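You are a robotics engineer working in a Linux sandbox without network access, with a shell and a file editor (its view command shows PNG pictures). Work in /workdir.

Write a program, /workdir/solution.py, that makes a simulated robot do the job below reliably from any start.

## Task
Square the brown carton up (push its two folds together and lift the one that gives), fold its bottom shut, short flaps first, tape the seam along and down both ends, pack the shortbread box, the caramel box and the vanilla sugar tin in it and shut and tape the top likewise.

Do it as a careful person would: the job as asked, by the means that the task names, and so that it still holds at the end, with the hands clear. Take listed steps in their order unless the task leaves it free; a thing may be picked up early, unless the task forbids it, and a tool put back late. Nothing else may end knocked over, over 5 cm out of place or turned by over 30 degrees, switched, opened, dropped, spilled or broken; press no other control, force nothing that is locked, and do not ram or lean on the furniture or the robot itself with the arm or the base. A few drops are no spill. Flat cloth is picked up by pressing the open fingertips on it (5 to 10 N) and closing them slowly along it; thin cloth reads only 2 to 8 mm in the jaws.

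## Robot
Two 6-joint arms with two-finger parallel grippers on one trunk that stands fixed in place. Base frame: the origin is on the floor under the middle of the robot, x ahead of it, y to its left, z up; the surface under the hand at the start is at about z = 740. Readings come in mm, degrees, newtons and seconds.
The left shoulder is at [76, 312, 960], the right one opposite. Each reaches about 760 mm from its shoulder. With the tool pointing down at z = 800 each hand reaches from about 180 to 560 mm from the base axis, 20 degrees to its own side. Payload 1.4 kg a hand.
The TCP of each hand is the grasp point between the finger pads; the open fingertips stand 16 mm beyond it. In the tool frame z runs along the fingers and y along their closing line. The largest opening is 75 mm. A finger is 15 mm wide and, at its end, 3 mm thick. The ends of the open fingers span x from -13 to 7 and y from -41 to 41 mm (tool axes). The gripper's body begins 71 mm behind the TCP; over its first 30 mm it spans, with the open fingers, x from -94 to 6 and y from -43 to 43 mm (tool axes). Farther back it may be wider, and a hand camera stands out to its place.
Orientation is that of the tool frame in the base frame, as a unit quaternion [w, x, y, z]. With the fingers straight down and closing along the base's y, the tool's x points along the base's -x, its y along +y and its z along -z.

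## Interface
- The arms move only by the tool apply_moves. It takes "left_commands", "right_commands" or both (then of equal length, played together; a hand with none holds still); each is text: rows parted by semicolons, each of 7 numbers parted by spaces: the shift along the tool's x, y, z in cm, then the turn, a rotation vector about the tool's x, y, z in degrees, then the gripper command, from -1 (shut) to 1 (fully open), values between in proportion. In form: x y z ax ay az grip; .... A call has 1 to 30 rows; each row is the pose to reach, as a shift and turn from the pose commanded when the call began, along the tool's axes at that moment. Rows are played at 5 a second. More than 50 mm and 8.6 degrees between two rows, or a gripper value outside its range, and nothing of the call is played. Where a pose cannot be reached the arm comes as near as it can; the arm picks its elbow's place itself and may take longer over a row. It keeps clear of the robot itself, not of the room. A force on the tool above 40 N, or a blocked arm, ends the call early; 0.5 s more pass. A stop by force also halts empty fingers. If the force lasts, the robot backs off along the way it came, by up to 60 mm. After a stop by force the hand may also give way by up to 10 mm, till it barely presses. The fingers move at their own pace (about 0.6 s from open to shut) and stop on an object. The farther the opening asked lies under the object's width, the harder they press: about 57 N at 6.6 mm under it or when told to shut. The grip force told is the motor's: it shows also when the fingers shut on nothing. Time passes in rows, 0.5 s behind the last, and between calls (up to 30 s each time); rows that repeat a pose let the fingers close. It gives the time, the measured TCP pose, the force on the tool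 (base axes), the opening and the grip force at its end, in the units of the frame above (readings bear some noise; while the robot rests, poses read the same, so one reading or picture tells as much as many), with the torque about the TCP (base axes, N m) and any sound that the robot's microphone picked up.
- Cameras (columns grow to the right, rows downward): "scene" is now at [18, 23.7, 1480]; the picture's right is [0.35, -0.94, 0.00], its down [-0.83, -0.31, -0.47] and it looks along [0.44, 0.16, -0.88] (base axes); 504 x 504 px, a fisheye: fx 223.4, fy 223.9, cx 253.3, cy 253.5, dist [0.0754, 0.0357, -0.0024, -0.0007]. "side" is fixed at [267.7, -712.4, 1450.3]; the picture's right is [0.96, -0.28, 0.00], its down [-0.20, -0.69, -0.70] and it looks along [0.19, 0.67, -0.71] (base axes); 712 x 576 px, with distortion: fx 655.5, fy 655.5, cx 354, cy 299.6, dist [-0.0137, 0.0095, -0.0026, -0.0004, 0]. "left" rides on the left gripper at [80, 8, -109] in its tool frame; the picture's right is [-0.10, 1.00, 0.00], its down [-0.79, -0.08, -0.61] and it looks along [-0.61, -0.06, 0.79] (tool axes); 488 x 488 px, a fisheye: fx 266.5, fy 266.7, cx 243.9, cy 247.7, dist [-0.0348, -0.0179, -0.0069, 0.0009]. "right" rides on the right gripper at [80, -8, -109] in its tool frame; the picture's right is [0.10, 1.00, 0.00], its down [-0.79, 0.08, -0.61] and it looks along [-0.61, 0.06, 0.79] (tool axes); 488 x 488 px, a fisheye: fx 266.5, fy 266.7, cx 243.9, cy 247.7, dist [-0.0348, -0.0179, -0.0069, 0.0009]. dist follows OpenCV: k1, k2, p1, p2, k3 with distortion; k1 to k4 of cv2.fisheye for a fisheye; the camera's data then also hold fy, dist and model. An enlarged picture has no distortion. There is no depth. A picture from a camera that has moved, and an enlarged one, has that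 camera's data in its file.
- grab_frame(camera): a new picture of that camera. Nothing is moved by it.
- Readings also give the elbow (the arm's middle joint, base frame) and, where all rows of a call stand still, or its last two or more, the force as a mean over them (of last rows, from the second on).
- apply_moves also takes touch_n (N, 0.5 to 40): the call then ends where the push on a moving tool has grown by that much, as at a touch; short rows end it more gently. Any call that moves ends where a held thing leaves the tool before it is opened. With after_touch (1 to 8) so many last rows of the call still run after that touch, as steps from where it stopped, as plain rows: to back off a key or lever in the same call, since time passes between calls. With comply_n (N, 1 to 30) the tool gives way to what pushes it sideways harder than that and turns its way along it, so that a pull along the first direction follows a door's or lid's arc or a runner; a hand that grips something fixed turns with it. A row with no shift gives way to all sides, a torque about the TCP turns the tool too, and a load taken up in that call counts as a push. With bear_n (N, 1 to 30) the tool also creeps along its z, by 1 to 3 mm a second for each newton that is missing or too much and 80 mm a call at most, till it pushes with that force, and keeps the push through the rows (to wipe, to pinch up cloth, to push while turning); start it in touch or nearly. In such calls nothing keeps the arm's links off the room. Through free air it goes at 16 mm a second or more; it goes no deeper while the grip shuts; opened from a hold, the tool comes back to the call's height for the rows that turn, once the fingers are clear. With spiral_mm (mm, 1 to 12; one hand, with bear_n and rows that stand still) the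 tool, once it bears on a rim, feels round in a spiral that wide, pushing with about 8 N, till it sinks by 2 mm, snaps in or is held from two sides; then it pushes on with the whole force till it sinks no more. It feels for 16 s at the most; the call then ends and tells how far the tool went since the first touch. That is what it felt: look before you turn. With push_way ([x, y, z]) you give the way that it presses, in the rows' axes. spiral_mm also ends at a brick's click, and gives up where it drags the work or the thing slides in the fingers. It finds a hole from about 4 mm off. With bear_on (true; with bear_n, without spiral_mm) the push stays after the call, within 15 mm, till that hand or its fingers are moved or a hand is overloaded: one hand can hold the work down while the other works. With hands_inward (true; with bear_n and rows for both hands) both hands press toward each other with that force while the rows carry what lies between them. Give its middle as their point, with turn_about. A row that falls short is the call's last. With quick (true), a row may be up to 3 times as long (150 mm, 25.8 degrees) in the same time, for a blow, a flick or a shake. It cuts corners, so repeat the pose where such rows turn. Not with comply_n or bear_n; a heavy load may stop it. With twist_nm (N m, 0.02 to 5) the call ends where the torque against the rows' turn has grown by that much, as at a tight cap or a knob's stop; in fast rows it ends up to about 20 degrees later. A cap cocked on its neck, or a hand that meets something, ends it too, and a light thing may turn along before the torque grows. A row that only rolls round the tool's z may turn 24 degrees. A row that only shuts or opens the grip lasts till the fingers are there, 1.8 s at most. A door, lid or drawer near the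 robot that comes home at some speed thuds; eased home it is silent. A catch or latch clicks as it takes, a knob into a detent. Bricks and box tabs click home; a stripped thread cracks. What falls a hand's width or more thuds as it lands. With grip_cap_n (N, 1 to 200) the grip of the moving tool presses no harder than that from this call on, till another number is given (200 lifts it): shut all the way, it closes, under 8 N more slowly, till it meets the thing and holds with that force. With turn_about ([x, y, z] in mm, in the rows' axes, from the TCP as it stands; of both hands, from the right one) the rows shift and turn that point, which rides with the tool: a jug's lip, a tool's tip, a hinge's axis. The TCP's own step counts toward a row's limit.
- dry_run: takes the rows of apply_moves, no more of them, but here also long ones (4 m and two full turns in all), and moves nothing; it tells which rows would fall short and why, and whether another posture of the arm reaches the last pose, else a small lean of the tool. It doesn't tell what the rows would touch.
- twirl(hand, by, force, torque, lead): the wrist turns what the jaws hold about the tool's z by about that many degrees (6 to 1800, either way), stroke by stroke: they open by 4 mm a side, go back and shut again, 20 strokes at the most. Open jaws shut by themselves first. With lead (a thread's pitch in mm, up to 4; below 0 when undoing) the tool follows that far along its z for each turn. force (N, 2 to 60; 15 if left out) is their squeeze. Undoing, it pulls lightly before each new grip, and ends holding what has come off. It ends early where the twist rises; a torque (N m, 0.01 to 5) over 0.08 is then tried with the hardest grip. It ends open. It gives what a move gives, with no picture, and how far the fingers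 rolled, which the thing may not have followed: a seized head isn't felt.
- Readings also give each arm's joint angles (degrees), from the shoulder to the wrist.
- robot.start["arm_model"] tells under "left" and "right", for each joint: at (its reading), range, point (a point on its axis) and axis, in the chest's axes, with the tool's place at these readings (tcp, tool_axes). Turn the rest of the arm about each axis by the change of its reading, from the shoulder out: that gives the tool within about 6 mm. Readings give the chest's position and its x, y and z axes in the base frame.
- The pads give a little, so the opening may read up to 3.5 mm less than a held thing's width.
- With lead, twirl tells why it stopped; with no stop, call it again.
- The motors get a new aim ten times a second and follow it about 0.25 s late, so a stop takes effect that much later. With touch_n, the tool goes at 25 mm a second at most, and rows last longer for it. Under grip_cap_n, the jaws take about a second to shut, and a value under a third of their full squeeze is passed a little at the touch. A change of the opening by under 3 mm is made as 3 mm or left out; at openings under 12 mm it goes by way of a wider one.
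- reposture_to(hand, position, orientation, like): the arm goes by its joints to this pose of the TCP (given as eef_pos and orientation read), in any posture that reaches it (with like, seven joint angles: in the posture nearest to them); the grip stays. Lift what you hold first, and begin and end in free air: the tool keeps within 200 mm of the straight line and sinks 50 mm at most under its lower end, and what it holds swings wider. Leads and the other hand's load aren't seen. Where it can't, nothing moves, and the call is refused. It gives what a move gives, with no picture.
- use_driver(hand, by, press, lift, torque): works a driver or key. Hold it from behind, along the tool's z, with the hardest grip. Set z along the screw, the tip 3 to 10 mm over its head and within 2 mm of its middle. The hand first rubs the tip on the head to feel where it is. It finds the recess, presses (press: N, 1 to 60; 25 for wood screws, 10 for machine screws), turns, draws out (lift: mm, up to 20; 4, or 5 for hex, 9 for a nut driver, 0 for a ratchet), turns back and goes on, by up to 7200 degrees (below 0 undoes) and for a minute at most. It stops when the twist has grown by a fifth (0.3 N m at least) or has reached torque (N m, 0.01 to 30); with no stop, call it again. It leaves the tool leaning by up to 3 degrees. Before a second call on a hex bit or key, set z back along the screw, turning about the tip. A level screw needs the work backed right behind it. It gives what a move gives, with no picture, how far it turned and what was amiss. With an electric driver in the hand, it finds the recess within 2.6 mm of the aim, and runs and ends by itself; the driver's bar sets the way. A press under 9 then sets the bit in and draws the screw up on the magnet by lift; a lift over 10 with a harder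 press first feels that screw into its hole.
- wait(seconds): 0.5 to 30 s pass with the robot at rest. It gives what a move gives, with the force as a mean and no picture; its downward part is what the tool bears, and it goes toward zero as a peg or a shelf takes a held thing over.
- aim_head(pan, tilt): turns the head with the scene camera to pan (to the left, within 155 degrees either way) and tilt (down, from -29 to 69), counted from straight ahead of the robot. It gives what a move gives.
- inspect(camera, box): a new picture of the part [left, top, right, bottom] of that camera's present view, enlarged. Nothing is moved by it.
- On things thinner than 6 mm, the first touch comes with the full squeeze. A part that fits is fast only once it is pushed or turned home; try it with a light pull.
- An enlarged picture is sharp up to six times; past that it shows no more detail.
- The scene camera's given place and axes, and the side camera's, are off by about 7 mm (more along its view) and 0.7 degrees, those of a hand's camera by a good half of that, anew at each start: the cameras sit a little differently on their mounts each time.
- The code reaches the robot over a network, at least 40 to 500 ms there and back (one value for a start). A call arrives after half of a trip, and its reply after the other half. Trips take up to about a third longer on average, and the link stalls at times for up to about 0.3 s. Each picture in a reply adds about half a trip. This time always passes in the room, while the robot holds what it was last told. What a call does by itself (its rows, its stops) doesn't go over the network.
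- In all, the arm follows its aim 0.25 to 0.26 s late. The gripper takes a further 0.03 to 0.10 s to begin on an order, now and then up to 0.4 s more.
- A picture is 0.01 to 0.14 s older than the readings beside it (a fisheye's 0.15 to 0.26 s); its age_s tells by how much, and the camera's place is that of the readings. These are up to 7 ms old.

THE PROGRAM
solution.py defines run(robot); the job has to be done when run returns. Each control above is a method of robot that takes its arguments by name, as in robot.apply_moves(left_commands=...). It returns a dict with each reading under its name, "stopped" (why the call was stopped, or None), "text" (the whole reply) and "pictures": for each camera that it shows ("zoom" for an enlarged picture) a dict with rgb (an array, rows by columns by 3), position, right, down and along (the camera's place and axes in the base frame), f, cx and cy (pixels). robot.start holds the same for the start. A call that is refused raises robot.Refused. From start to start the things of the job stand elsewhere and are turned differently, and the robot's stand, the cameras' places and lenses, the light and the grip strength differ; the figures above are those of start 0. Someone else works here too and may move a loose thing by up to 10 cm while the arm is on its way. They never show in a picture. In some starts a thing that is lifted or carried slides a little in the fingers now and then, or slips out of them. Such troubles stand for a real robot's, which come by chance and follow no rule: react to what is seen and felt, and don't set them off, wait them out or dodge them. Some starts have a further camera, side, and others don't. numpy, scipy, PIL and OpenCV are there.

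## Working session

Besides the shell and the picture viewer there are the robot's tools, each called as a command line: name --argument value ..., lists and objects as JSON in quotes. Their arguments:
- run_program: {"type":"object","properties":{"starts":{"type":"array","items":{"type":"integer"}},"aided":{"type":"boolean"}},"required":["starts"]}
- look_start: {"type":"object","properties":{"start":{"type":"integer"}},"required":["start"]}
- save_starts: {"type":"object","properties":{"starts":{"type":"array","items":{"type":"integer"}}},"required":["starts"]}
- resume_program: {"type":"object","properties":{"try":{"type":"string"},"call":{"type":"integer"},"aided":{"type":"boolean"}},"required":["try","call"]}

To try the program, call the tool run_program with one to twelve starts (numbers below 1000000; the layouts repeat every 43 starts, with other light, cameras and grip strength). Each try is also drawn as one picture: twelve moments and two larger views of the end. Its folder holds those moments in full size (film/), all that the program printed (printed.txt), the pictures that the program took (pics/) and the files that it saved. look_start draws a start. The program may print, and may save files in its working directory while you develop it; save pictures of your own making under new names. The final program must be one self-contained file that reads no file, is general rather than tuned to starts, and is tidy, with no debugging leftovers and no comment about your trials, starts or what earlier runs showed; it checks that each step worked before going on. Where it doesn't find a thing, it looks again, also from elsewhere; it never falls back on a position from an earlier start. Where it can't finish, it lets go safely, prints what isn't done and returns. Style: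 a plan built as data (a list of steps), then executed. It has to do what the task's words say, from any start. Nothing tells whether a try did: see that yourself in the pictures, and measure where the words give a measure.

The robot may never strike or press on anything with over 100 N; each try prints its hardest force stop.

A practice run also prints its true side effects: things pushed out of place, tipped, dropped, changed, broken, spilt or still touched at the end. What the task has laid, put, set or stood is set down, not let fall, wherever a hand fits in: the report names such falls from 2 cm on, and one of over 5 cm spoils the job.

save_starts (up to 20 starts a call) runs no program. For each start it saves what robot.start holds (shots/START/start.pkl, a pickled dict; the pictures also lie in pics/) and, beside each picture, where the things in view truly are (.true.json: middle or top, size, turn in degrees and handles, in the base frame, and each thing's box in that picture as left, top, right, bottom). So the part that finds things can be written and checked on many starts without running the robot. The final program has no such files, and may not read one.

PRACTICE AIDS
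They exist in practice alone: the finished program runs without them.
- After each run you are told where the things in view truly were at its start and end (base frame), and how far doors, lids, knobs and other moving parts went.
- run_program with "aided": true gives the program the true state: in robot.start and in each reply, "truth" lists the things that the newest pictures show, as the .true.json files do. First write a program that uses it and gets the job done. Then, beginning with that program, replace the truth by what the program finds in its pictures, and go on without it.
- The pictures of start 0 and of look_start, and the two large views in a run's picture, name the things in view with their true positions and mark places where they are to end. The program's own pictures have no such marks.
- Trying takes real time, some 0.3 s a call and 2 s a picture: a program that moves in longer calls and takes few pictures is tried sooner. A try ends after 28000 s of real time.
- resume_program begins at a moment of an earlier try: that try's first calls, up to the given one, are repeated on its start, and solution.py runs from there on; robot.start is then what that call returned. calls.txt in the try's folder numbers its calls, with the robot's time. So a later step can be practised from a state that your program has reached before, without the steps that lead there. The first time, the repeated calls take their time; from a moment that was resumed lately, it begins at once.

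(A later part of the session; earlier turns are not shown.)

```bash
cd /workdir/dev; cat job.py
```

```text
# ---------------------------------------------------------------- the steps

class Job:
    """The steps of the job. Each can be begun anew after it went wrong, and checks its outcome."""

    def __init__(self, robot):
        self.rig = Rig(robot)
        self.bench = Bench(self.rig)
        self.planner = Planner(self.bench)
        self.held, self.gun_home, self.attempt = dict.fromkeys(HANDS), None, 0

    def calibrate(self):
        self.bench.calibrate()

    def survey(self):
        self.bench.survey()

    def approach(self, plan):
        """Takes hands to where their strokes on the carton begin, and anew if it has been moved meanwhile."""
        for attempt in range(4):
            planned, strokes = self.bench.carton, plan(self.bench.carton)
            for hand, keys in strokes.items():
                self.rig.travel(hand, poses_of(keys)[0])
            if np.all(np.array(planned.gap(self.bench.find_carton())) < (5, 3)):
                return strokes
        raise Trouble("the carton does not stay in its place")

    def hover(self, hand, pose, grip, look):
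        """Takes a hand over a thing and looks from there, until the thing lies where the hand expects it."""
        for attempt in range(4):
            self.rig.travel(hand, reaching(pose * grip)[0])
            expected, pose = pose, look()
            if np.all(np.array(expected.gap(pose)) < (12, 8)):
                return pose
        raise Trouble("the thing does not stay in its place")

    def hold(self, hand, name=None, grip=None, balls=np.zeros((0, 4)), load=None):
        """Notes what a hand holds, if anything."""
        self.held[hand], self.rig.carried[hand], self.rig.load[hand] = name and (name, grip), balls, load

    # Squaring the carton up

    def make_room(self):
        """Slides the flat carton to where a finger fits beside each of its folds."""
        rig, bench, planner = self.rig, self.bench, self.planner
        for attempt in range(3):
            flat = bench.carton
            goal = planner.flat_place(flat)
            if goal is flat:
                return
            how = planner.best(product((0, 30), (20, 10, 0)), lambda *how: planner.both(drag_strokes(flat, goal, *how)))[1]
            rig.move(self.approach(lambda flat: drag_strokes(flat, goal, *how)), step=6)
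            bench.expect(bench.form._replace(pose=goal))
            bench.aside(*HANDS)
            bench.find_carton(30)

    def plant(self, hand, how):
        """Sets a fingertip on the table beside a fold; it is there when it stands lower than on the carton."""
        def touch(gap):
            rig.go(hand, rig.sent[hand].moved(max(0, TABLE + 25 - rig.tip(hand)[2]) * Z),
                   beside_fold(flat, hand, gap, 22, *how), step=12)
            rig.go(hand, Key(beside_fold(flat, hand, gap, -4, *how), -4 * Z), step=6, hold=1)
            return rig.tip(hand)[2]

        rig, flat = self.rig, self.bench.carton
        top = touch(-25)
        for gap in (8, 13, 4, 19, 0):
            level = touch(gap)
            print('   plant',hand,gap,'%.1f %.1f'%(top,level))
            if level < top - 3.5:
                return rig.correct(hand, (TABLE - level) * Z)
        raise Trouble("no room for a finger beside the carton's %s fold" % hand)

    def squeeze(self):
        """Pushes the flat carton's folds together and lifts the one that gives."""
        def plan(flat):
            hows.append(self.planner.squeezing(flat)[1])
            return squeeze_strokes(flat, *hows[-1])

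        def span():
            left, right = (flat.pose.local(rig.tip(hand)) for hand in HANDS)
            print('   sq',fm(left),fm(right),fm(rig.force('left')@flat.pose.R),fm(rig.force('right')@flat.pose.R),'%.0f'%np.linalg.norm(left-right),end=''); state('',('lw',))
            if left[1] - right[1] < 335 or left[2] > 8:
                raise Trouble("a finger has slipped off its fold")
            return np.linalg.norm(left - right)

        rig, bench, hows = self.rig, self.bench, []
        if bench.form.skew > 15:
            return
        rig.set_jaws(0, *HANDS)
        self.make_room()
        strokes = self.approach(plan)
        for hand in HANDS:
            self.plant(hand, hows[-1])
        flat, spans = bench.form, []
        bench.expect(*(flat._replace(skew=skew) for skew in (42, 2, 18, 24, 30, 36, 48, 54, 60)))
        for stage, step in ((1, 3), (2, 8)):
            rig.move({hand: [keys[stage]] for hand, keys in strokes.items()}, step=step)
            spans.append(span())
        for push in (21, 25):
            for force, angle in ((14, 4), (push, 6), (18, 16), (8, 30)):
                keys = squeeze_keys(flat.pose, *hows[-1], force, angle)
                rig.move({hand: [aim_of(hand, key, SIDEWAYS_LEAD)] for hand, key in keys.items()}, step=8, hold=2)
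                spans.append(span())
            if spans[-1] < spans[1] - 6:
                break
        else:
            rig.move({hand: keys[2:0:-1] for hand, keys in strokes.items()}, step=8)
            raise Trouble("the carton's folds do not give")
        rig.move({hand: keys[4:] for hand, keys in strokes.items()}, step=9)
        bench.aside(*HANDS)
        bench.find_carton()
        if bench.form.skew < 15:
            raise Trouble("the carton has stayed flat")

    def square(self):
        """Tips the leaning walls over until they stay upright."""
        def plan(tube):
            hows.append(self.planner.overturning(tube, bench.form.skew)[1])
            return overturn_strokes(tube, bench.form.skew, *hows[-1])[0]

        rig, bench, hows = self.rig, self.bench, []
        for attempt in range(2):
            if bench.form.skew >= 82:
                return
            rig.set_jaws(0, *HANDS)
            strokes, leaning = self.approach(plan), bench.form
            _, away, over = overturn_strokes(leaning.pose, leaning.skew, *hows[-1])
            slid = leaning.pose.along(0, -hows[-1][0], 0)
            bench.expect(*(Form(slid, leaning.size, skew) for skew in (90, 30, 38, 46, 54, 62, *range(70, 112, 4))))
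            rig.move(strokes, step=9)
            rig.go("left", away, away.pose.moved(130 * Z + 60 * Y))
            rig.go("right", *over[:2], step=7)
            rig.call("wait", seconds=15)
            rig.go("right", *over[2:], step=9)
            bench.aside(*HANDS)
            bench.find_carton(30)
        if not 74 <= bench.form.skew <= 106:
            raise Trouble("the carton is not square")

    # Turning and moving the carton

    def carry(self, hand, keys, *outcomes):
        """Pinches a flap, takes the carton along by it and lets go."""
        rig = self.rig
        rig.go(hand, *keys[1:3], step=10)
        rig.set_jaws(0, hand)
        rig.go(hand, keys[3], step=7, hold=3)
        if not 0.5 < rig.opening(hand) < 7:
            raise Trouble("the flap is not between the fingers")
        self.bench.expect(*outcomes)
        rig.go(hand, *keys[4:-1], step=12)
        rig.grip(hand, 30)
        rig.go(hand, keys[-1], step=12)

    def stand_up(self, height):
        """Raises the lying carton by its upper flap and stands it, with that end up, where it is needed."""
        def plan(lying):
            ease, (place, hand, grip, bend, sag) = planner.raising(lying, height, goal)
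            if ease < -5:
                raise Trouble("the carton's flap is out of reach")
            places.append(place)
            rig.set_jaws(PINCH_OPENING, hand)
            return {hand: pinch_stroke(raising(lying, place, height, bend, sag), 3, grip)}

        rig, bench, planner, places = self.rig, self.bench, self.planner, []
        if not bench.form.flaps:
            goal = planner.sealing_place(TALL) if height == TALL else planner.packing_place(list(GOODS))
            (hand, keys), = self.approach(plan).items()
            lying = bench.form
            standing = Form(places[-1], height, lying.skew, (0, 0, 0, -8))
            self.carry(hand, keys, standing, lying)
            bench.expect(*(standing._replace(skew=skew) for skew in (range(74, 103, 4) if height == TALL else [90])))
            bench.aside(hand)
            bench.find_carton(30, 15)
        for side in range(4):
            bench.measure_flap(side, range(-30, 16, 2))
        print('   flaps',bench.form.flaps,bench.form.skew)

    def slide(self, goal):
        """Slides the standing carton to a goal: by its near flap while that is upright, else by pressing on it."""
        def plan(carton):
            ease, (hand, *how) = (planner.pulling if upright else planner.towing)(carton, goal)
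            if ease < -2:
                raise Trouble("the carton is out of reach")
            rig.set_jaws(PINCH_OPENING, hand)
            return {hand: (pull_stroke if upright else tow_stroke)(carton, goal, *how)}

        rig, bench, planner = self.rig, self.bench, self.planner
        upright = bench.form.flaps[1] < 25
        (hand, keys), = self.approach(plan).items()
        if upright:
            self.carry(hand, keys, bench.form._replace(pose=goal), bench.form)
        else:
            bench.expect(bench.form._replace(pose=goal), bench.form)
            rig.go(hand, *keys[1:], step=7)
        bench.aside(hand)
        bench.find_carton(30, 15)

    def shift(self, ease, better):
        """Brings the standing carton to a better place, unless a step is easy enough where it is."""
        bench = self.bench
        for attempt in range(3):
            if ease(bench.carton) >= 7:
                return
            goal = better()
            if np.all(np.array(goal.gap(bench.carton)) < (8, 2)):
                break
            self.slide(goal)
        if ease(bench.carton) < -2:
            raise Trouble("the carton is out of reach")

    def lay_down(self):
        """Clamps the carton's ends between the hands and rolls it over, so that its open end faces the robot."""
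        def plan(carton):
            path = rolling(ground(carton), place, follow)
            ease, hows = planner.clamping(path)
            if ease < 0:
                raise Trouble("the carton's ends are out of reach")
            return {hand: clamp_stroke(hand, path, *hows[hand]) for hand in HANDS}

        rig, bench, planner = self.rig, self.bench, self.planner
        if not bench.form.flaps:
            return
        self.shift(lambda carton: planner.clamping(rolling(ground(carton), ground(carton), 65)[:2])[0],
                   lambda: planner.rolling_place(bench.carton))
        place, follow = planner.rolling(ground(bench.carton), planner.packing_place(list(GOODS)))[1]
        rig.set_jaws(0, *HANDS)
        strokes = self.approach(plan)
        bench.expect(Form(place, TALL + CARD, 90), bench.form)
        rig.move(strokes, step=8)
        bench.aside(*HANDS)
        bench.find_carton(35, 12)
        if bench.form.flaps:
            raise Trouble("the carton has not rolled over")

    # Folding

    def fold(self, side):
        """Folds a flap in, and again if it springs back too far."""
        def plan(carton):
            hand, *how = planner.folding(carton, side)[1]
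            rig.set_jaws(0, hand)
            return {hand: fold_stroke(carton, side, min(bench.form.flaps[side], 50), *how)}

        rig, bench, planner = self.rig, self.bench, self.planner
        usual, most = ((85, 112), (52, 68))[side % 2]
        for attempt in range(2):
            if bench.form.flaps[side] >= usual - 10:
                return
            self.shift(lambda carton: planner.folding(carton, side, 7)[0], lambda: planner.sealing_place(bench.form.size))
            (hand, keys), = self.approach(plan).items()
            folded = with_flaps(bench.form, usual, side)
            bench.expect(folded, bench.form, with_flaps(folded, usual / 2, side))
            rig.go(hand, keys[1], step=7)
            rig.go(hand, keys[2], step=8)
            rig.go(hand, *keys[3:], step=6)
            rig.call("wait", seconds=25)
            rig.go(hand, *poses_of(keys[7:3:-1]), keys[4].pose.moved(45 * Z), step=12)
            bench.expect(*(folded._replace(skew=skew) for skew in {folded.skew, (folded.skew + 90) / 2, 90}))
            bench.aside(hand)
            bench.find_carton()
            bench.measure_flap(side, range(-12, most, 3))
            print('   rest',bench.form.flaps,bench.form.skew); state()
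        if bench.form.flaps[side] < usual - 20:
            raise Trouble("the flap does not stay down")

    # The tape gun

    def hold_gun(self, grip):
        self.hold("right", "gun", grip, gun_balls(grip)[0], (GUN_WEIGHT, grip.local(GUN_CENTRE)))

    def take_gun(self, grip):
        """Takes the gun by its handle and lifts it."""
        rig, bench = self.rig, self.bench
        rig.set_jaws(55, "right")
        gun = self.hover("right", bench.gun, grip, lambda: bench.find_gun(hand="right"))
        self.gun_home = self.gun_home or gun
        rig.go("right", *reaching(gun * grip), step=12, hold=1)
        if not 15 < rig.grip("right", 0, 5, grip_cap_n=200) < 30:
            raise Trouble("the tape gun's handle is not between the fingers")
        del bench.boxes["gun"]
        self.hold_gun(grip)
        rig.go("right", rig.sent["right"].moved(40 * Z), step=10)

    def measure_grip(self):
        """Sees how the gun sits in the hand by now."""
        if self.rig.opening("right") < 10:
            raise Trouble("the tape gun has slipped out")
        score, grip = true_grip(Edges(self.rig.glance("right")), self.rig.pose("right"), self.held["right"][1])
        print('    grip %.2f moved %s'%(score,fm(grip.gap(self.held["right"][1]))))
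        if score > 0.3:
            self.hold_gun(grip)
        return self.held["right"][1]

    def lay_gun(self, place):
        rig = self.rig
        rig.travel("right", (place * self.held["right"][1]).moved(45 * Z))
        pose = place * self.measure_grip()
        rig.go("right", pose.moved(25 * Z), pose.moved(6 * Z), step=6)
        self.hold("right")
        self.bench.note_gun(place)
        rig.go("right", pose, step=3, hold=1)
        rig.grip("right", 55)
        rig.go("right", reaching(pose)[0], step=12)

    def move_gun(self, place):
        self.take_gun(*self.planner.gun_moving(self.bench.gun, place)[1])
        self.lay_gun(place)

    def return_gun(self):
        for attempt in range(3):
            if np.all(np.array(self.bench.find_gun().gap(self.gun_home)) < (25, 15)):
                return
            self.move_gun(self.gun_home)
            self.bench.aside("right", wide=True)
        raise Trouble("the tape gun is not back in its place")

    # Taping

    def roll(self, places, step=5):
        """Takes the gun's roller through some places. Tells how often tape was heard to come off the roll."""
        self.rig.heard.clear()
        self.rig.go("right", *tape_stroke(self.bench.carton, self.held["right"][1], places), step=step)
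        print('   roll',places[-1],''.join(w[0] for w in self.rig.heard),roller(self))
        return self.rig.heard.count("rip")

    def start_tape(self, lean):
        """Holds the long flaps down, and runs tape up the right end and on to them."""
        def plan(carton):
            ease, how = self.planner.taping(carton, 10, [lean])
            if ease < -3:
                raise Trouble("the carton is out of the gun's reach")
            hows.append(how)
            return {"right": tape_stroke(carton, self.held["right"][1], up_the_end(0)), "left": hold_stroke(carton, *how[1])}

        rig, bench, hows = self.rig, self.bench, []
        rig.set_jaws(56, "left")
        holding, unsealed = self.approach(plan)["left"], bench.form
        for key, opening in zip(holding[1:], (56, 44, 30, 24)):
            rig.set_jaws(opening, "left")
            rig.go("left", key, step=6)
        show(rig,'hold',['left']); state()
        if not -6 < bench.carton.local(rig.tip("left"))[2] < 25:
            raise Trouble("the left hand does not hold the long flaps down")
        self.measure_grip()
        if not any(self.roll(up_the_end(push)) for push in (5, 7, 9)):
            raise Trouble("the tape does not stick to the right end")
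        self.roll(ON_TO_THE_TOP)
        bench.expect(with_flaps(unsealed, 90, 0, 1, 2, 3), unsealed)
        rig.go("left", holding[-1].pose, holding[-2].pose.moved(8 * Z), holding[0].pose.moved(75 * bench.carton.R[:, 0]), step=10)
        rig.set_jaws(PIN_OPENING, "left")
        bench.aside("left", wide=True)
        return pin_stroke(bench.carton, *hows[-1][2])

    def end_tape(self, pinning):
        """Runs the tape on along the seam, pins the carton, runs the tape down the left end and cuts it."""
        rig = self.rig
        self.measure_grip()
        self.roll(ALONG_THE_SEAM)
        rig.travel("left", pinning[0].pose)
        rig.go("left", *pinning[1:], step=7)
        self.measure_grip()
        self.roll(OVER_THE_EDGE)
        for push in (7, 9):
            self.roll(down_the_end(push)[:2])
            if self.roll(down_the_end(push)[2:]):
                break
        for slant in (57, 68):
            self.roll(cutting(slant))
            if "snap" in rig.heard:
                break
        self.roll(OFF_THE_END, 12)
        rig.go("left", *pinning[1::-1], step=10)
        self.bench.aside("left", wide=True)

    def tape(self):
        bench, planner = self.bench, self.planner
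        if self.attempt and bench.is_taped():
            return
        for side in (1, 3):
            self.fold(side)
        self.shift(lambda carton: planner.taping(carton, 10)[0], lambda: planner.sealing_place(bench.form.size))
        lean = planner.taping(bench.carton, 10)[1][0]
        (place,) = planner.parking(bench.find_gun(), gun_grip(lean))[1]
        if np.any(np.array(place.gap(bench.gun)) > 1):
            self.move_gun(place)
        self.take_gun(gun_grip(lean))
        self.end_tape(self.start_tape(lean))
        self.lay_gun(bench.gun)
        bench.aside("right", wide=True)
        bench.find_carton(30, 15)
        if not bench.is_taped():
            raise Trouble("the tape does not hold the flaps shut down to the left end")

    # Packing

    def pick(self, hand, name, how):
        """Takes one of the goods and lifts it."""
        rig, bench = self.rig, self.bench
        pose, half = bench.boxes[name]
        grip, seated = (goods_grip(2 * half, PACKING[name][0], *how[:n]) for n in (4, 2))
        rig.set_jaws(75, hand)
        pose = self.hover(hand, pose, grip, lambda: bench.refind_goods(name, hand))
        rig.go(hand, *reaching(pose * grip), step=10, hold=1)
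        rig.grip(hand, 0, 7, grip_cap_n=GOODS_SQUEEZE)
        self.hold(hand, name, seated, goods_balls(2 * half, seated), (GOODS_WEIGHT, seated.local((0, 0, 0))))
        bench.boxes[name] = Pose(), half
        rig.go(hand, rig.sent[hand].moved(35 * Z), step=8)
        show(rig,'picked',[hand])
        if not -6 < rig.opening(hand) - 2 * half[1] < 5:
            raise Trouble("the %s is not between the fingers" % name)

    def release(self, hand, keys):
        """Sets down what a hand holds by the last keys of a stroke, and opens the fingers just enough."""
        rig = self.rig
        rig.go(hand, *keys[:-1], step=7)
        rig.load[hand] = None
        rig.go(hand, keys[-1], step=3, hold=1)
        show(rig,'down',[hand])
        self.hold(hand)
        rig.grip(hand, rig.opening(hand) + 12, grip_cap_n=200)

    def set_down(self, hand, place, grip):
        name, pose = self.held[hand][0], place * grip
        self.rig.travel(hand, pose.moved(45 * Z))
        self.release(hand, [pose.moved(8 * Z), pose, Key(pose, -3 * Z)])
        self.bench.boxes[name] = place, self.bench.boxes[name][1]
        self.rig.set_jaws(75, hand)
        self.rig.go(hand, reaching(pose)[0], step=12)

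    def relay(self, name):
        """The left hand brings one of the goods within the right one's reach."""
        bench, planner = self.bench, self.planner
        place, half = bench.boxes[name]
        ease, how = planner.picking("left", name, place)
        further, spot = planner.relaying(name, how[1])
        print('   picking %.0f'%ease,how)
        if min(ease, further) < 0:
            raise Trouble("the %s is out of reach" % name)
        self.pick("left", name, how)
        self.set_down("left", spot[0], goods_grip(2 * half, PACKING[name][0], spot[1], how[1]))
        bench.aside("left", wide=True)

    def pack(self, name):
        def plan(carton):
            ease, keys = planner.packing(carton, name)
            if ease < -2:
                raise Trouble("the carton is out of reach")
            return {"right": keys}

        rig, bench, planner = self.rig, self.bench, self.planner
        if name in bench.fallen:
            self.approach(plan)
            if bench.in_carton(name):
                return bench.aside("right")
            bench.aside("right", wide=True)
        bench.find_goods(name)
        self.shift(lambda carton: planner.filling(carton, [name]) + 3, lambda: planner.packing_place([name]))
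        if planner.picking("right", name, bench.boxes[name][0])[0] < 5:
            self.relay(name)
        self.pick("right", name, planner.picking("right", name, bench.boxes[name][0])[1])
        keys = self.approach(plan)["right"]
        rig.go("right", *keys[1:3], step=10)
        self.release("right", keys[3:])
        rig.go("right", *keys[-3::-1], step=10)
        if not bench.in_carton(name):
            bench.fallen.add(name)
            raise Trouble("the %s is not seen in the carton" % name)
        bench.aside("right")
        bench.find_carton()

    # After a step went wrong

    def back_off(self, hand):
        """Takes the force off a hand, lets go of a flap, and draws the hand back and up out of the carton's way."""
        rig, bench = self.rig, self.bench
        if self.held[hand] and rig.grip(hand, 0, 7) < 10:
            name = self.held[hand][0]
            bench.fallen.add(name)
            if name in GOODS:
                bench.boxes[name] = flat_pose(*rig.tip(hand)[:2], TABLE, 0), bench.boxes[name][1]
            self.hold(hand)
        rig.play({hand: [rig.sent[hand].blend(rig.pose(hand), k / 8) for k in range(1, 9)]})
        if not self.held[hand]:
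            rig.grip(hand, rig.opening(hand) + 12, grip_cap_n=200)
        for shift in (-30 * rig.sent[hand].R[:, 2], *[40 * Z] * 5):
            if clearance(rig.arm(hand), bench.boxes.values())[0] > 20 or margin(hand, rig.sent[hand].moved(shift)) < 0:
                break
            rig.go(hand, rig.sent[hand].moved(shift), step=10)

    def put_away(self, hand):
        """Lays down whatever a hand still holds."""
        name, grip = self.held[hand]
        if name == "gun":
            return self.lay_gun(self.bench.gun)
        ease, (place,) = self.planner.best(zip(self.planner.free_spots(name)), lambda place: self.planner.ease(
            hand, reaching(place * grip), 75, ignore=[name]), 5)
        self.set_down(hand, place, grip)

    def recover(self):
        """Frees the hands, takes them away, and looks at the carton and the gun anew."""
        for hand in HANDS:
            self.back_off(hand)
        for hand in HANDS:
            if self.held[hand]:
                self.put_away(hand)
            self.bench.aside(hand, wide=True)
        if "low" not in self.bench.boxes:
            self.bench.find_carton(60, 25)
            if "gun" not in self.bench.boxes:
                self.bench.find_gun(self.rig.look())

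    def finish(self):
        self.bench.aside(*HANDS, wide=True)


# ---------------------------------------------------------------- the plan

def closing(end):
    return [("fold the %s's left short flap" % end, Job.fold, 0),
            ("fold the %s's right short flap" % end, Job.fold, 2),
            ("fold the %s's near long flap" % end, Job.fold, 1),
            ("fold the %s's far long flap" % end, Job.fold, 3),
            ("tape the %s along and down both ends" % end, Job.tape)]


PLAN = [("calibrate the arms and cameras", Job.calibrate),
        ("find the things", Job.survey),
        ("push the carton's folds together", Job.squeeze),
        ("square the carton up", Job.square),
        ("stand it bottom up", Job.stand_up, TALL),
        *closing("bottom"),
        ("roll it on to its side", Job.lay_down),
        ("stand it on its bottom", Job.stand_up, SHORT),
        *[("pack the %s" % name, Job.pack, name) for name in GOODS],
        *closing("top"),
        ("put the tape gun back", Job.return_gun),
        ("take the hands clear", Job.finish)]
ATTEMPTS = 4
```

```bash
cd /workdir/dev; cat strokes.py things.py
```

```text
# ---------------------------------------------------------------- the carton
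#
# A standing carton's frame lies in the middle of its walls' upper rim, with x along the seam to the
# robot's left. Its sides count from there: 0 left end, 1 near side, 2 right end, 3 far side.
# A lying carton's frame lies on the table under its middle, with x from its open end away.

HALF = (112.0, 76.5)
WALL, FLAP, CARD = 101.0, 75.0, 3.0
TALL, SHORT = WALL + FLAP + 0.5, WALL + CARD
PINCH_OPENING = 64.0
FINGERS = np.array([(x, side * y, z) for x, y, z in ((-4, 3, TIP), (7, 3, TIP), (-50, 15, -34), (7, 15, -34))
                    for side in (1, -1)])


def hinge(carton, side):
    """A frame on the middle of a flap's crease: x outward, y along the crease."""
    return (carton * Pose(R=turn(Z, 90 * side))).along(HALF[side % 2], 0, 0)


def on_flap(crease, angle, radius, along=0.0):
    return crease.at(-radius * sin(angle), along, radius * cos(angle))


def flap_panel(side, angle):
    crease, half = hinge(Pose(), side).along(0.5, 0, 1.5 * (side % 2)), HALF[1 - side % 2] - 1.5
    return crease.at(0, -half, 0), 2 * half * crease.R[:, 1], on_flap(crease, angle, FLAP) - crease.p


def carton_panels(flaps, height, skew=90):
    walls = [(crease.at(1.5, -half, 0), 2 * half * crease.R[:, 1], -height * Z)
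             for side in range(4) for crease, half in [(hinge(Pose(), side), HALF[1 - side % 2] + 1.5)]]
    shear = np.array([X, (cos(skew), sin(skew), 0), Z])
    return [np.array(panel) @ shear for panel in walls + [flap_panel(side, angle) for side, angle in enumerate(flaps)]]


def tube_panels(skew, length=TALL + FLAP):
    """The lying, open carton, with its ends' walls raised to an angle."""
    rise = 2 * HALF[1] * vec(0, -cos(skew), sin(skew))
    corners = [vec(-length / 2, y, 3) for y in (HALF[0], -HALF[0])]
    corners += [corners[1] + rise, corners[0] + rise]
    return [(a, b - a, length * X) for a, b in zip(corners, corners[1:] + corners[:1])]


def ground(carton):
    """The frame on the table under a standing carton, with x away from the robot."""
    return flat_pose(*carton.p[:2], TABLE, carton.yaw - 90)


def finger(flat, along, y, z, lean, tilt):
    """Shut fingers beside a lying carton, leaning their tips to its left and forward."""
    return tip_at(flat.at(along, y, z), flat.R @ turn(Y, -tilt) @ turn(X, lean) @ DOWN)


def drag_strokes(flat, goal, along, tilt):
    """Slides the flat carton under a fingertip of each hand."""
    way = unit(goal.p - flat.p)
    return {hand: [Key(finger(frame, along, 110 * s - 75, z, -20 * s, tilt), push * (0.7 * pull * way - Z))
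                   for frame, z, push, pull in ((flat, 60, 0, 0), (flat, 15, 0, 0), (flat, 3, 4, 0), (goal, 3, 4, 1),
                                                (goal, 3, 2, 0), (goal, 60, 0, 0))] for hand, s in SIGN.items()}


def beside_fold(flat, hand, gap, z, along, tilt):
    return finger(flat, along, *((HALF[0] + gap, z, -22) if hand == "left" else (-265 - gap, z, 0)), tilt)


def squeeze_keys(flat, along, tilt, push, angle, lean=0):
    """A fingertip against each fold of the carton, when its right wall has risen to an angle."""
    y, z = -112 - 152 * cos(angle), (152 - angle / 4) * sin(angle)
    return {"left": Key(finger(flat, along, 111 + angle / 20, 0, -22 - angle / 12, tilt),
                        -push * flat.R[:, 1] - (3 + push / 6) * Z),
            "right": Key(finger(flat, along, y, z, lean, tilt), push * flat.R[:, 1] - max(0, 2 - angle) * Z)}


def squeeze_strokes(flat, along, tilt):
    """Pushes the flat carton's folds together and follows the right one up."""
    rows = [squeeze_keys(flat, along, tilt, *row) for row in (
        (3, 0), (9, 1), (16, 4), (4, 45), (3, 60, -3), (3, 75, -6), (2, 85, -9), (2, 95, -10))]
    rows += [{"left": finger(flat, along, 118, 4, -30, tilt), "right": finger(flat, along, y, z, 0, tilt)}
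             for y, z in ((-170, 135), (-205, 132), (-250, 150))]
    return {hand: [beside_fold(flat, hand, -25, 60, along, tilt)] + [row[hand] for row in rows] for hand in HANDS}


def overturn_strokes(tube, skew, shift, along, tilt):
    """Raises the leaning walls by their crest and tips them over so far that they spring back to square.

    The left hand keeps the carton from sliding until the crest can be pressed down.
    """
    def crest(angle, slid, out=0.0, push=0.0, pin=0.0):
        point = tube.at(along, -112 - slid - 150 * cos(angle), 4 + 150 * sin(angle))
        R = tube.R @ turn(Y, -tilt) @ turn(X, np.interp(angle, (50, 95), (0, -42))) @ DOWN
        force = tube.R @ (push * vec(0, sin(angle), cos(angle)) + pin * vec(0, cos(angle), -sin(angle)))
        return Key(Pose(point - R @ vec(0, 7 + out, -14), R), force, point)

    def foot(y, z, lean=-30, push=0.0):
        return Key(finger(tube, along, y, z, lean, tilt), -push * tube.R[:, 1])

    left = [foot(135, 50), foot(124, 10), foot(117, 6)]
    right = [Key(crest(skew, 0, 25).pose.moved(50 * Z)), crest(skew, 0, 25), crest(skew, 0, 5)]
    for angle, share, push, pin in ((50, 0.1, 1.5, 0), (70, 0.5, 2.5, 0), (88, 1, 3, 1), (100, 1, 3, 7)):
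        if angle > skew + 5 or pin > 1:
            left.append(foot(111 - share * shift, 7, min(-30, -0.45 * angle), push / sin(angle) + 0.5))
            right.append(crest(angle, share * shift, 0, push, pin))
    over = [crest(angle, shift, out, push, pin) for angle, out, push, pin in (
        (112, 0, 2.5, 6), (128, 0, 3, 4), (115, 0, 1, 0), (100, 0, 0, 0), (88, 0, 0, 0), (85, 40, 0, 0))]
    return {"left": left, "right": right}, foot(135 - shift, 90, -45), over


def laid(height):
    """A standing carton's frame in that of the same carton lying on its near side."""
    return Pose(((FLAP - height) / 2, 0, HALF[1] + 1.5), aim(-X, Y))


def tipped(carton, height, angle):
    """A standing carton tipped about the lower edge of its near side."""
    return carton.turned(carton.R[:, 0], -angle, carton.at(0, HALF[1] + 1.5, -height))


def raising(lying, goal, height, bend, sag):
    """The carton's poses from lying to standing at a goal, each with the angle by which the pinched flap is bent outward.

    To spare the wrist, the flap is bent outward at the start and may sag inward at the end.
    """
    risen = tipped(lying * laid(height), height, -90)
    return [(tipped(risen.blend(goal, share), height, 90 - angle).moved(lift * Z), flap) for angle, share, lift, flap in (
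        (0, 0, 0, bend), (28, 0, 2, max(10, bend - 24)), (50, 0.5, 24, 10), (78 - sag, 1, 26, 12), (78 - sag, 1, 0, 12),
        (90, 1, -1, -sag))]


def flap_grip(carton, side, facing, roll, along, bend=0.0, flap=None):
    """The tool pinching a flap: facing one way along the crease, leaning along it by roll, and bent outward.

    The flap is bent as far as the tool, unless an angle is given for it.
    """
    point = on_flap(hinge(carton, side), -(bend if flap is None else flap), FLAP - 23, along)
    return Pose(point, hinge(carton, side).R @ turn(Y, bend) @ turn(X, roll) @ aim(-Z, facing * Y))


def pinch_stroke(path, side, grip):
    """Comes on to a flap, pinches it and carries the carton along a path."""
    (start, bend), balls = path[0], hand_balls(PINCH_OPENING)[:14]
    reaching = flap_grip(start, side, *grip, bend, 0)
    centres = hinge(start, side).local(reaching.at(balls[:, :3]))
    depth = FLAP - np.min((centres[:, 2] - balls[:, 3])[(centres[:, 0] < 0) & (np.abs(centres[:, 1]) < HALF[0] + 10)])
    outside = reaching.moved((depth + 16) * start.R[:, 2])
    keys = [flap_grip(pose, side, *grip, flap) for pose, flap in path]
    return [outside.moved(60 * (1 - start.R[2, 2]) * Z), outside, reaching, *keys[:-1], Key(keys[-1], -2 * Z),
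            keys[-1].moved(50 * Z - 22 * keys[-1].R[:, 2])]


def pull_stroke(carton, goal, grip):
    """Pinches the upright near flap and slides the standing carton to a goal."""
    return pinch_stroke([(carton, 0), (goal, 0), (goal, 0)], 1, grip)


def tow_stroke(carton, goal, heading, tilt):
    """Presses on the near long flap with both open fingertips and slides the carton to a goal."""
    way = unit(goal.p - carton.p)
    return [Key(finger(flat_pose(*pose.at(0, 25, 0), pose.yaw - 90 + heading), 0, 0, z, 0, tilt), push * (0.25 * pull * way - Z))
            for pose, z, push, pull in ((carton, 80, 0, 0), (carton, 45, 0, 0), (carton, 4, 12, 0), (goal, 4, 12, 1),
                                        (goal, 4, 8, 0), (goal, 45, 0, 0), (goal, 80, 0, 0))]


def rolling(start, goal, follow):
    """The tall carton rolled away from the robot on to its far side: rows of its middle and of how far the hands have turned.

    Start and goal lie on the table under its middle, with x forward.
    The hands follow it up to an angle; then its edge is set down and the table turns it the rest of the way.
    """
    def posed(angle, share, lift):
        forward = up * (sin(angle) - 1) - ahead * cos(angle)
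        middle = share * forward * X + (ahead * sin(angle) + up * cos(angle) + lift) * Z
        return start.blend(goal, share) * Pose(middle, turn(Y, angle)), min(angle, follow)

    ahead, up, last = HALF[1] + 1.5, TALL / 2, min(follow, 80)
    return [posed(*row) for row in ((0, 0, 0), (8, 0, 10), (last / 2, 0.45, 14), (last, 1, 12), (last, 1, 0),
                                    (45 + last / 2, 1, -2), (90, 1, -4))]


def clamp_stroke(hand, path, roll, lean, tilt):
    """One hand's part in clamping the carton's ends between the fingertips and taking it along a path."""
    s = SIGN[hand]

    def key(row, gap, push, lift=0.0):
        pose, turned = row
        seam = pose.R[:, 1]
        R = np.column_stack([cross(seam, Z), seam, Z]) @ turn(Y, turned - tilt) @ turn(X, -s * lean) @ turn(Z, s * roll)
        return Key(tip_at(pose.at(12, s * (HALF[0] + 4 + gap), 18) + lift * Z, R @ DOWN), -s * push * seam)

    return [key(path[0], 40, 0, 40), key(path[0], 14, 0), key(path[0], 0, 2), *(key(row, 0, 7) for row in path),
            key(path[-1], 3, 0, 4), key(path[-1], 35, 0, 25)]


def fold_stroke(carton, side, first, roll, tilt, slope):
    """Folds a flap from an angle by pressing down, first on its rim with a slope of the shut fingers, then with their tips.

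    The hand is rolled about itself and tilted along the crease; it leans inward as far as the slope asks.
    A short flap is bent far in, so that it stays down; over a long one the hand rises to clear the other.
    """
    crease, long = hinge(carton, side), side % 2
    R = turn(X, tilt) @ turn(Z, roll) @ aim(-Z, X)
    slopes = np.radians(np.arange(120))
    reach = -FINGERS @ R.T @ np.array([np.sin(slopes), 0 * slopes, np.cos(slopes)])
    own = np.argmax(reach[4:].max(0) >= reach[:4].max(0))
    end, root = FINGERS[reach[:4, own].argmax()], FINGERS[4 + reach[4:, own].argmax()]
    R = turn(Y, slope - own) @ R
    flank = end + 22 * (root - end) / np.linalg.norm((R @ (root - end))[::2])
    along = np.clip(R[1] @ (end - vec(-25, 0, -60)), -45, 45)
    angles = [first - 5, first - 5, first, max(first + 5, 14), max(first + 8, 38), 90 - slope]
    if long:
        rows = zip(angles + [76, 84, 90, 93], (0, 0, 16, 16, 14, 12, 12, 13, 13, 15), [25, -2] + [0] * 8, [0] * 6 + [10, 20, 24, 24])
    else:
        rows = zip(angles + [82, 92, 111, 132], (0, 0, 12, 12, 7, 6, 6, 6, 7, 7), [25, -2] + [0] * 8, [0] * 10)
    keys = []
    for angle, push, lift, rise in rows:
        axes = turn(Y, rise) @ R
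        if angle <= 90 - slope:
            touching, radius = flank, FLAP
        else:
            touching, radius = min(FINGERS[:4], key=lambda corner: axes @ corner @ vec(cos(angle), 0, sin(angle))), 53
        point = on_flap(crease, angle, radius, along + R[1] @ (touching - end)) + (lift + CARD * long) * Z
        keys.append(Key(Pose(point - crease.R @ axes @ touching, crease.R @ axes), -push * Z, point))
    return keys


# ---------------------------------------------------------------- the tape gun
#
# Its frame has x from the handle to the roller and z up as it lies on its side.

GUN_WEIGHT, GUN_CENTRE = 4.3, vec(35, 0, 0)
GUN_BALLS = np.array([(a, -20, 0, 17) for a in range(-140, -10, 25)]
                     + [(39 + 32 * cos(t), 6 + 32 * sin(t), c, 24) for t in range(0, 360, 45) for c in (-8, 8)]
                     + [(a, b, c, 14) for a, b in ((100, -35), (125, -35), (140, -49)) for c in (-16, 16)], float)


def gun_grip(lean, working=True):
    """The tool on the handle, in the gun's frame; for work its camera looks toward the roll."""
    return Pose((-48 if working else -55, -20, 0), turn(Y, -lean) @ aim(-Z, X if working else -X))


def reaching(pose):
    return [pose.along(0, 0, -65), pose]


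def gun_balls(grip):
    return [np.column_stack([grip.local(GUN_BALLS[:, :3]), GUN_BALLS[:, 3]])]


def gun_at(carton, along, up, slant):
    """The gun over the seam's line, with its roller at a place and its handle rising at a slant."""
    R = turn(Y, -slant) @ np.column_stack([-X, Z, Y])
    return carton * Pose(vec(along, 0, up) - R @ GUN_ROLLER, R)


def tape_stroke(carton, grip, places):
    """Keys from rows of the roller's place, the slant and the pushes along the seam and down."""
    return [Key(gun_at(carton, along, up, slant) * grip, carton.R @ vec(forward, 0, -down), carton.at(along, 0, up))
            for along, up, slant, forward, down in places]


def up_the_end(push):
    return (-150, -55, 110, 0, 0), (-123, -55, 110, 0, 0), (-123, -55, 110, push, 0), (-123, -5, 105, push, 0)


def down_the_end(push):
    return (124, -8, 38, 0, 0), (123, -8, 38, -push, 0), (123, -58, 38, -push, 1)


def cutting(slant):
    return (123, -58, 48, -6, 1), (123, -58, slant, -5, 0)


ON_TO_THE_TOP = (-122, 12, 95, 2, 0), (-110, 22, 85, 0, 0), (-98, 19, 80, 0, 1), (-92, 16, 80, 1, 5), (-55, 16, 80, 1, 7)
ALONG_THE_SEAM = (-20, 16, 65, 1, 7), (20, 16, 50, 1, 7), (60, 16, 42, 1, 7), (95, 16, 38, 1, 7)
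OVER_THE_EDGE = (110, 16, 38, 1, 5), (117, 14, 38, 1, 3), (123, 6, 38, 0, 2)
OFF_THE_END = (126, -58, 55, 0, 0), (150, -50, 55, 0, 0), (160, 40, 55, 0, 0)
PIN_OPENING = 42.0


def hold_stroke(carton, pitch, yaw):
    """Presses both long flaps down near the left end, with a fingertip on each."""
    R = carton.R @ turn(Z, yaw) @ turn(Y, 90 - pitch) @ aim(-Z, X)
    return [Key(Pose(carton.at(75, 0, up) - R @ vec(5, 0, TIP), R), -push * Z)
            for up, push in ((75, 0), (45, 0), (25, 8), (8, 15), (4, 18))]


def pin_stroke(carton, roll, lean, heading):
    """Pins the carton to the table with both fingertips, and draws it toward the roller."""
    R = carton.R @ turn(Z, heading) @ turn(Y, lean) @ turn(Z, roll) @ DOWN
    return [Key(tip_at(carton.at(70, -55, up), R), carton.R @ vec(pull, 0, -push))
            for up, push, pull in ((45, 0, 0), (12, 0, 0), (7, 18, 0), (7, 18, 3))]


# ---------------------------------------------------------------- the goods
#
# Their frames lie in their middles, with x along their length.

GRIP_DEPTH = 22.0


def goods_grip(size, ahead, facing, pitch=0, tilt=0, twist=0):
    """The tool on a box's long sides, some way ahead of its middle, with the camera facing one of its ends.

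    A tilt or twist across the box is gone once the fingers have shut: the box turns to lie flat between them.
    """
    return tip_at(vec(facing * ahead, 0, size[2] / 2 - GRIP_DEPTH + abs(tilt) / 7),
                  turn(Z, twist) @ turn(X, tilt) @ turn(Y, pitch) @ aim(-Z, facing * X))


def goods_balls(size, grip):
    centres = np.outer(np.linspace(-1, 1, 5) * (size[0] / 2 - 18), X)
    return np.column_stack([grip.local(centres), np.full(5, math.hypot(*size[1:]) / 2 - 3)])


def lane_stroke(carton, size, lane, facing, lean):
    """Lowers a box lengthwise on to one side of the floor.

    The hand weaves, so that first its heel and then its camera pass the short flaps, and tilts away from the wall.
    """
    end, tilt = 2 * CARD + size[2] - GRIP_DEPTH + 3.5, math.copysign(8, lane)
    keys = [tip_at(carton.at(facing * ahead, share * lane, up - SHORT),
                   carton.R @ turn(X, share * tilt - lean * (up > 150)) @ aim(-Z, facing * X))
            for ahead, share, up in ((12, 0, 202 + size[2] - GRIP_DEPTH), (12, 0, 165), (12, 0, 105), (6, 0.6, 90), (-12, 1, 78),
                                     (-12, 1, 56), (-3, 1, end + 8), (-3, 1, end))]
    return keys + [Key(keys[-1], -3 * Z)]


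def top_stroke(carton, size, base, lean):
    """Lays a box crosswise on the others, out of the short flaps' way; the near flap passes between hand and camera."""
    end = 2 * CARD + base + size[2] - GRIP_DEPTH
    keys = [tip_at(carton.at(0, 24, up - SHORT), carton.R @ turn(X, -lean * (up > 150)) @ aim(-Z, Y))
            for up in (204 + size[2] - GRIP_DEPTH, 165, 125, end + 8, end)]
    return keys + [Key(keys[-1], -3 * Z)]


# ---------------------------------------------------------------- the things

BOARD_TOP = TABLE + 9.0
GOODS = {"shortbread box": (vec(130, 55, 40), (220, 25, 0.2)),
         "caramel box": (vec(100, 50, 35), (46, 10, 0.48)),
         "vanilla sugar tin": (vec(85, 55, 38), (148, 45, 0.15))}
PACKING = {"shortbread box": (3, 35), "caramel box": (3, -37), "vanilla sugar tin": (12, None)}
GOODS_WEIGHT, GOODS_SQUEEZE = 1.2, 28
RED = (342, 28, 0.36)
GOODS_BOARD, GUN_BOARD = vec(165, 300, 9), vec(350, 190, 9)
LEAFLET_WIDTH, LEAFLET_HEIGHT = 424.0, 305.0
FLAT_CARTON = Shape(wire=np.vstack(
    [line((x, a, 10), (x, b, 10)) for x in (-126, 126) for a, b in ((-260, -40), (-36, 111))]
    + [line((-126, y, 5), (126, y, 5)) for y in (-260, 111)]
    + [line((x, y, 10), (x + 75, y, 10), 4) for x in (-126, 51) for y in (-40, -36)]))
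GUN_LEVEL = 29.0
GUN_HUB, GUN_ROLLER, GUN_HANDLE = vec(38.5, 6, 24), vec(143, -52, 0), block((63, 9, 16), (-85, -20, 0))
GUN_ROLL = np.vstack([ring(GUN_HUB, 37.5), ring(GUN_HUB, 54)])
GUN = Shape(GUN_HANDLE, np.vstack([GUN_ROLL, ring(GUN_ROLLER + 27 * Z, 11, 2), Shape(GUN_HANDLE).wire[::2]]))


def coloured(rgb, colour):
    """Which pixels have a colour, given as its hue, the hue's tolerance and the least saturation."""
    hue, saturation, value = cv2.split(cv2.cvtColor(rgb.astype(np.float32) / 255, cv2.COLOR_RGB2HSV))
    return (np.abs(wrap(hue - colour[0])) < colour[1]) & (saturation > colour[2]) & (value > 0.12)


def share(view, points, colour):
    """The share of some points, as far as they can be seen, that have a colour."""
    seen = view.shows(points) & (view.sample(points, view.clear) > 0)
    return (coloured(view.sample(points), colour) & seen).sum() / max(seen.sum(), 0.3 * seen.size)


def top_share(view, pose, half, colour):
    return share(view, pose.at(level_grid((-half[0], half[0]), (-half[1], half[1]), half[2], 3)), colour)


def spot(view, colour, z):
    """The middle, taken at a height, of the patch of a colour that stands out most."""
    points = level_grid((200, 750), (-780, 520), z, 3.0)
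    mask = (coloured(view.sample(points), colour) & view.shows(points)).astype(np.float32)
    patches = cv2.GaussianBlur(mask, (0, 0), 3)
    peak = (cv2.GaussianBlur(mask, (0, 0), 6) - 1.5 * cv2.GaussianBlur(mask, (0, 0), 25)).argmax()
    labels = ndimage.label(patches >= min(0.35, patches.flat[peak]))[0]
    return points[labels == labels.flat[peak]].mean(0)


def table_edge(view):
    """How near to the robot the table's top is seen to reach."""
    points = level_grid((160, 350), (-500, 300), TABLE, 2.0)
    shade = ndimage.gaussian_filter(np.log(view.sample(points)[..., 0] + 10.0), (1, 6))
    rise = np.percentile(shade[6:] - shade[:-6], 30, axis=1)
    return points[np.nonzero(rise > min(0.12, 0.6 * rise.max()))[0].max(), 0, 0] + 2.0


def find_leaflet(edges):
    def sheet(lean):
        return Shape([(vec(0, -LEAFLET_WIDTH / 2, 0), LEAFLET_WIDTH * Y, turn(Y, lean) @ Z * LEAFLET_HEIGHT)])

    return max((fit(edges, sheet(lean), flat_pose(650, -150, TABLE + 2, 0), 200, 25, 12) + (lean,)
                for lean in range(24, 42, 3)), key=lambda result: result[0])


def true_grip(edges, tool, grip):
    """The grip that the hand has on the gun, which may have slid along its handle and turned between the pads."""
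    def gun(slide, dip, swing):
        return tool * grip.inv() * Pose(slide * X).turned(Y, dip, grip.p).turned(Z, swing, grip.p)

    best = np.zeros(3)
    for step, reach in ((3.0, 6), (1.0, 3), (0.4, 2)):
        rows = best + step * vec(1, 0.8, 0.6) * list(product(range(-reach, reach + 1), repeat=3))
        poses = [gun(*row) for row in rows]
        scores = edges.at(np.array([pose.at(GUN_ROLL[:, :3]) for pose in poses]),
                          np.array([GUN_ROLL[:, 3:] @ pose.R.T for pose in poses]), 0.6 * step)
        best = rows[scores.argmax()]
    return scores.max(), gun(*best).inv() * tool
```

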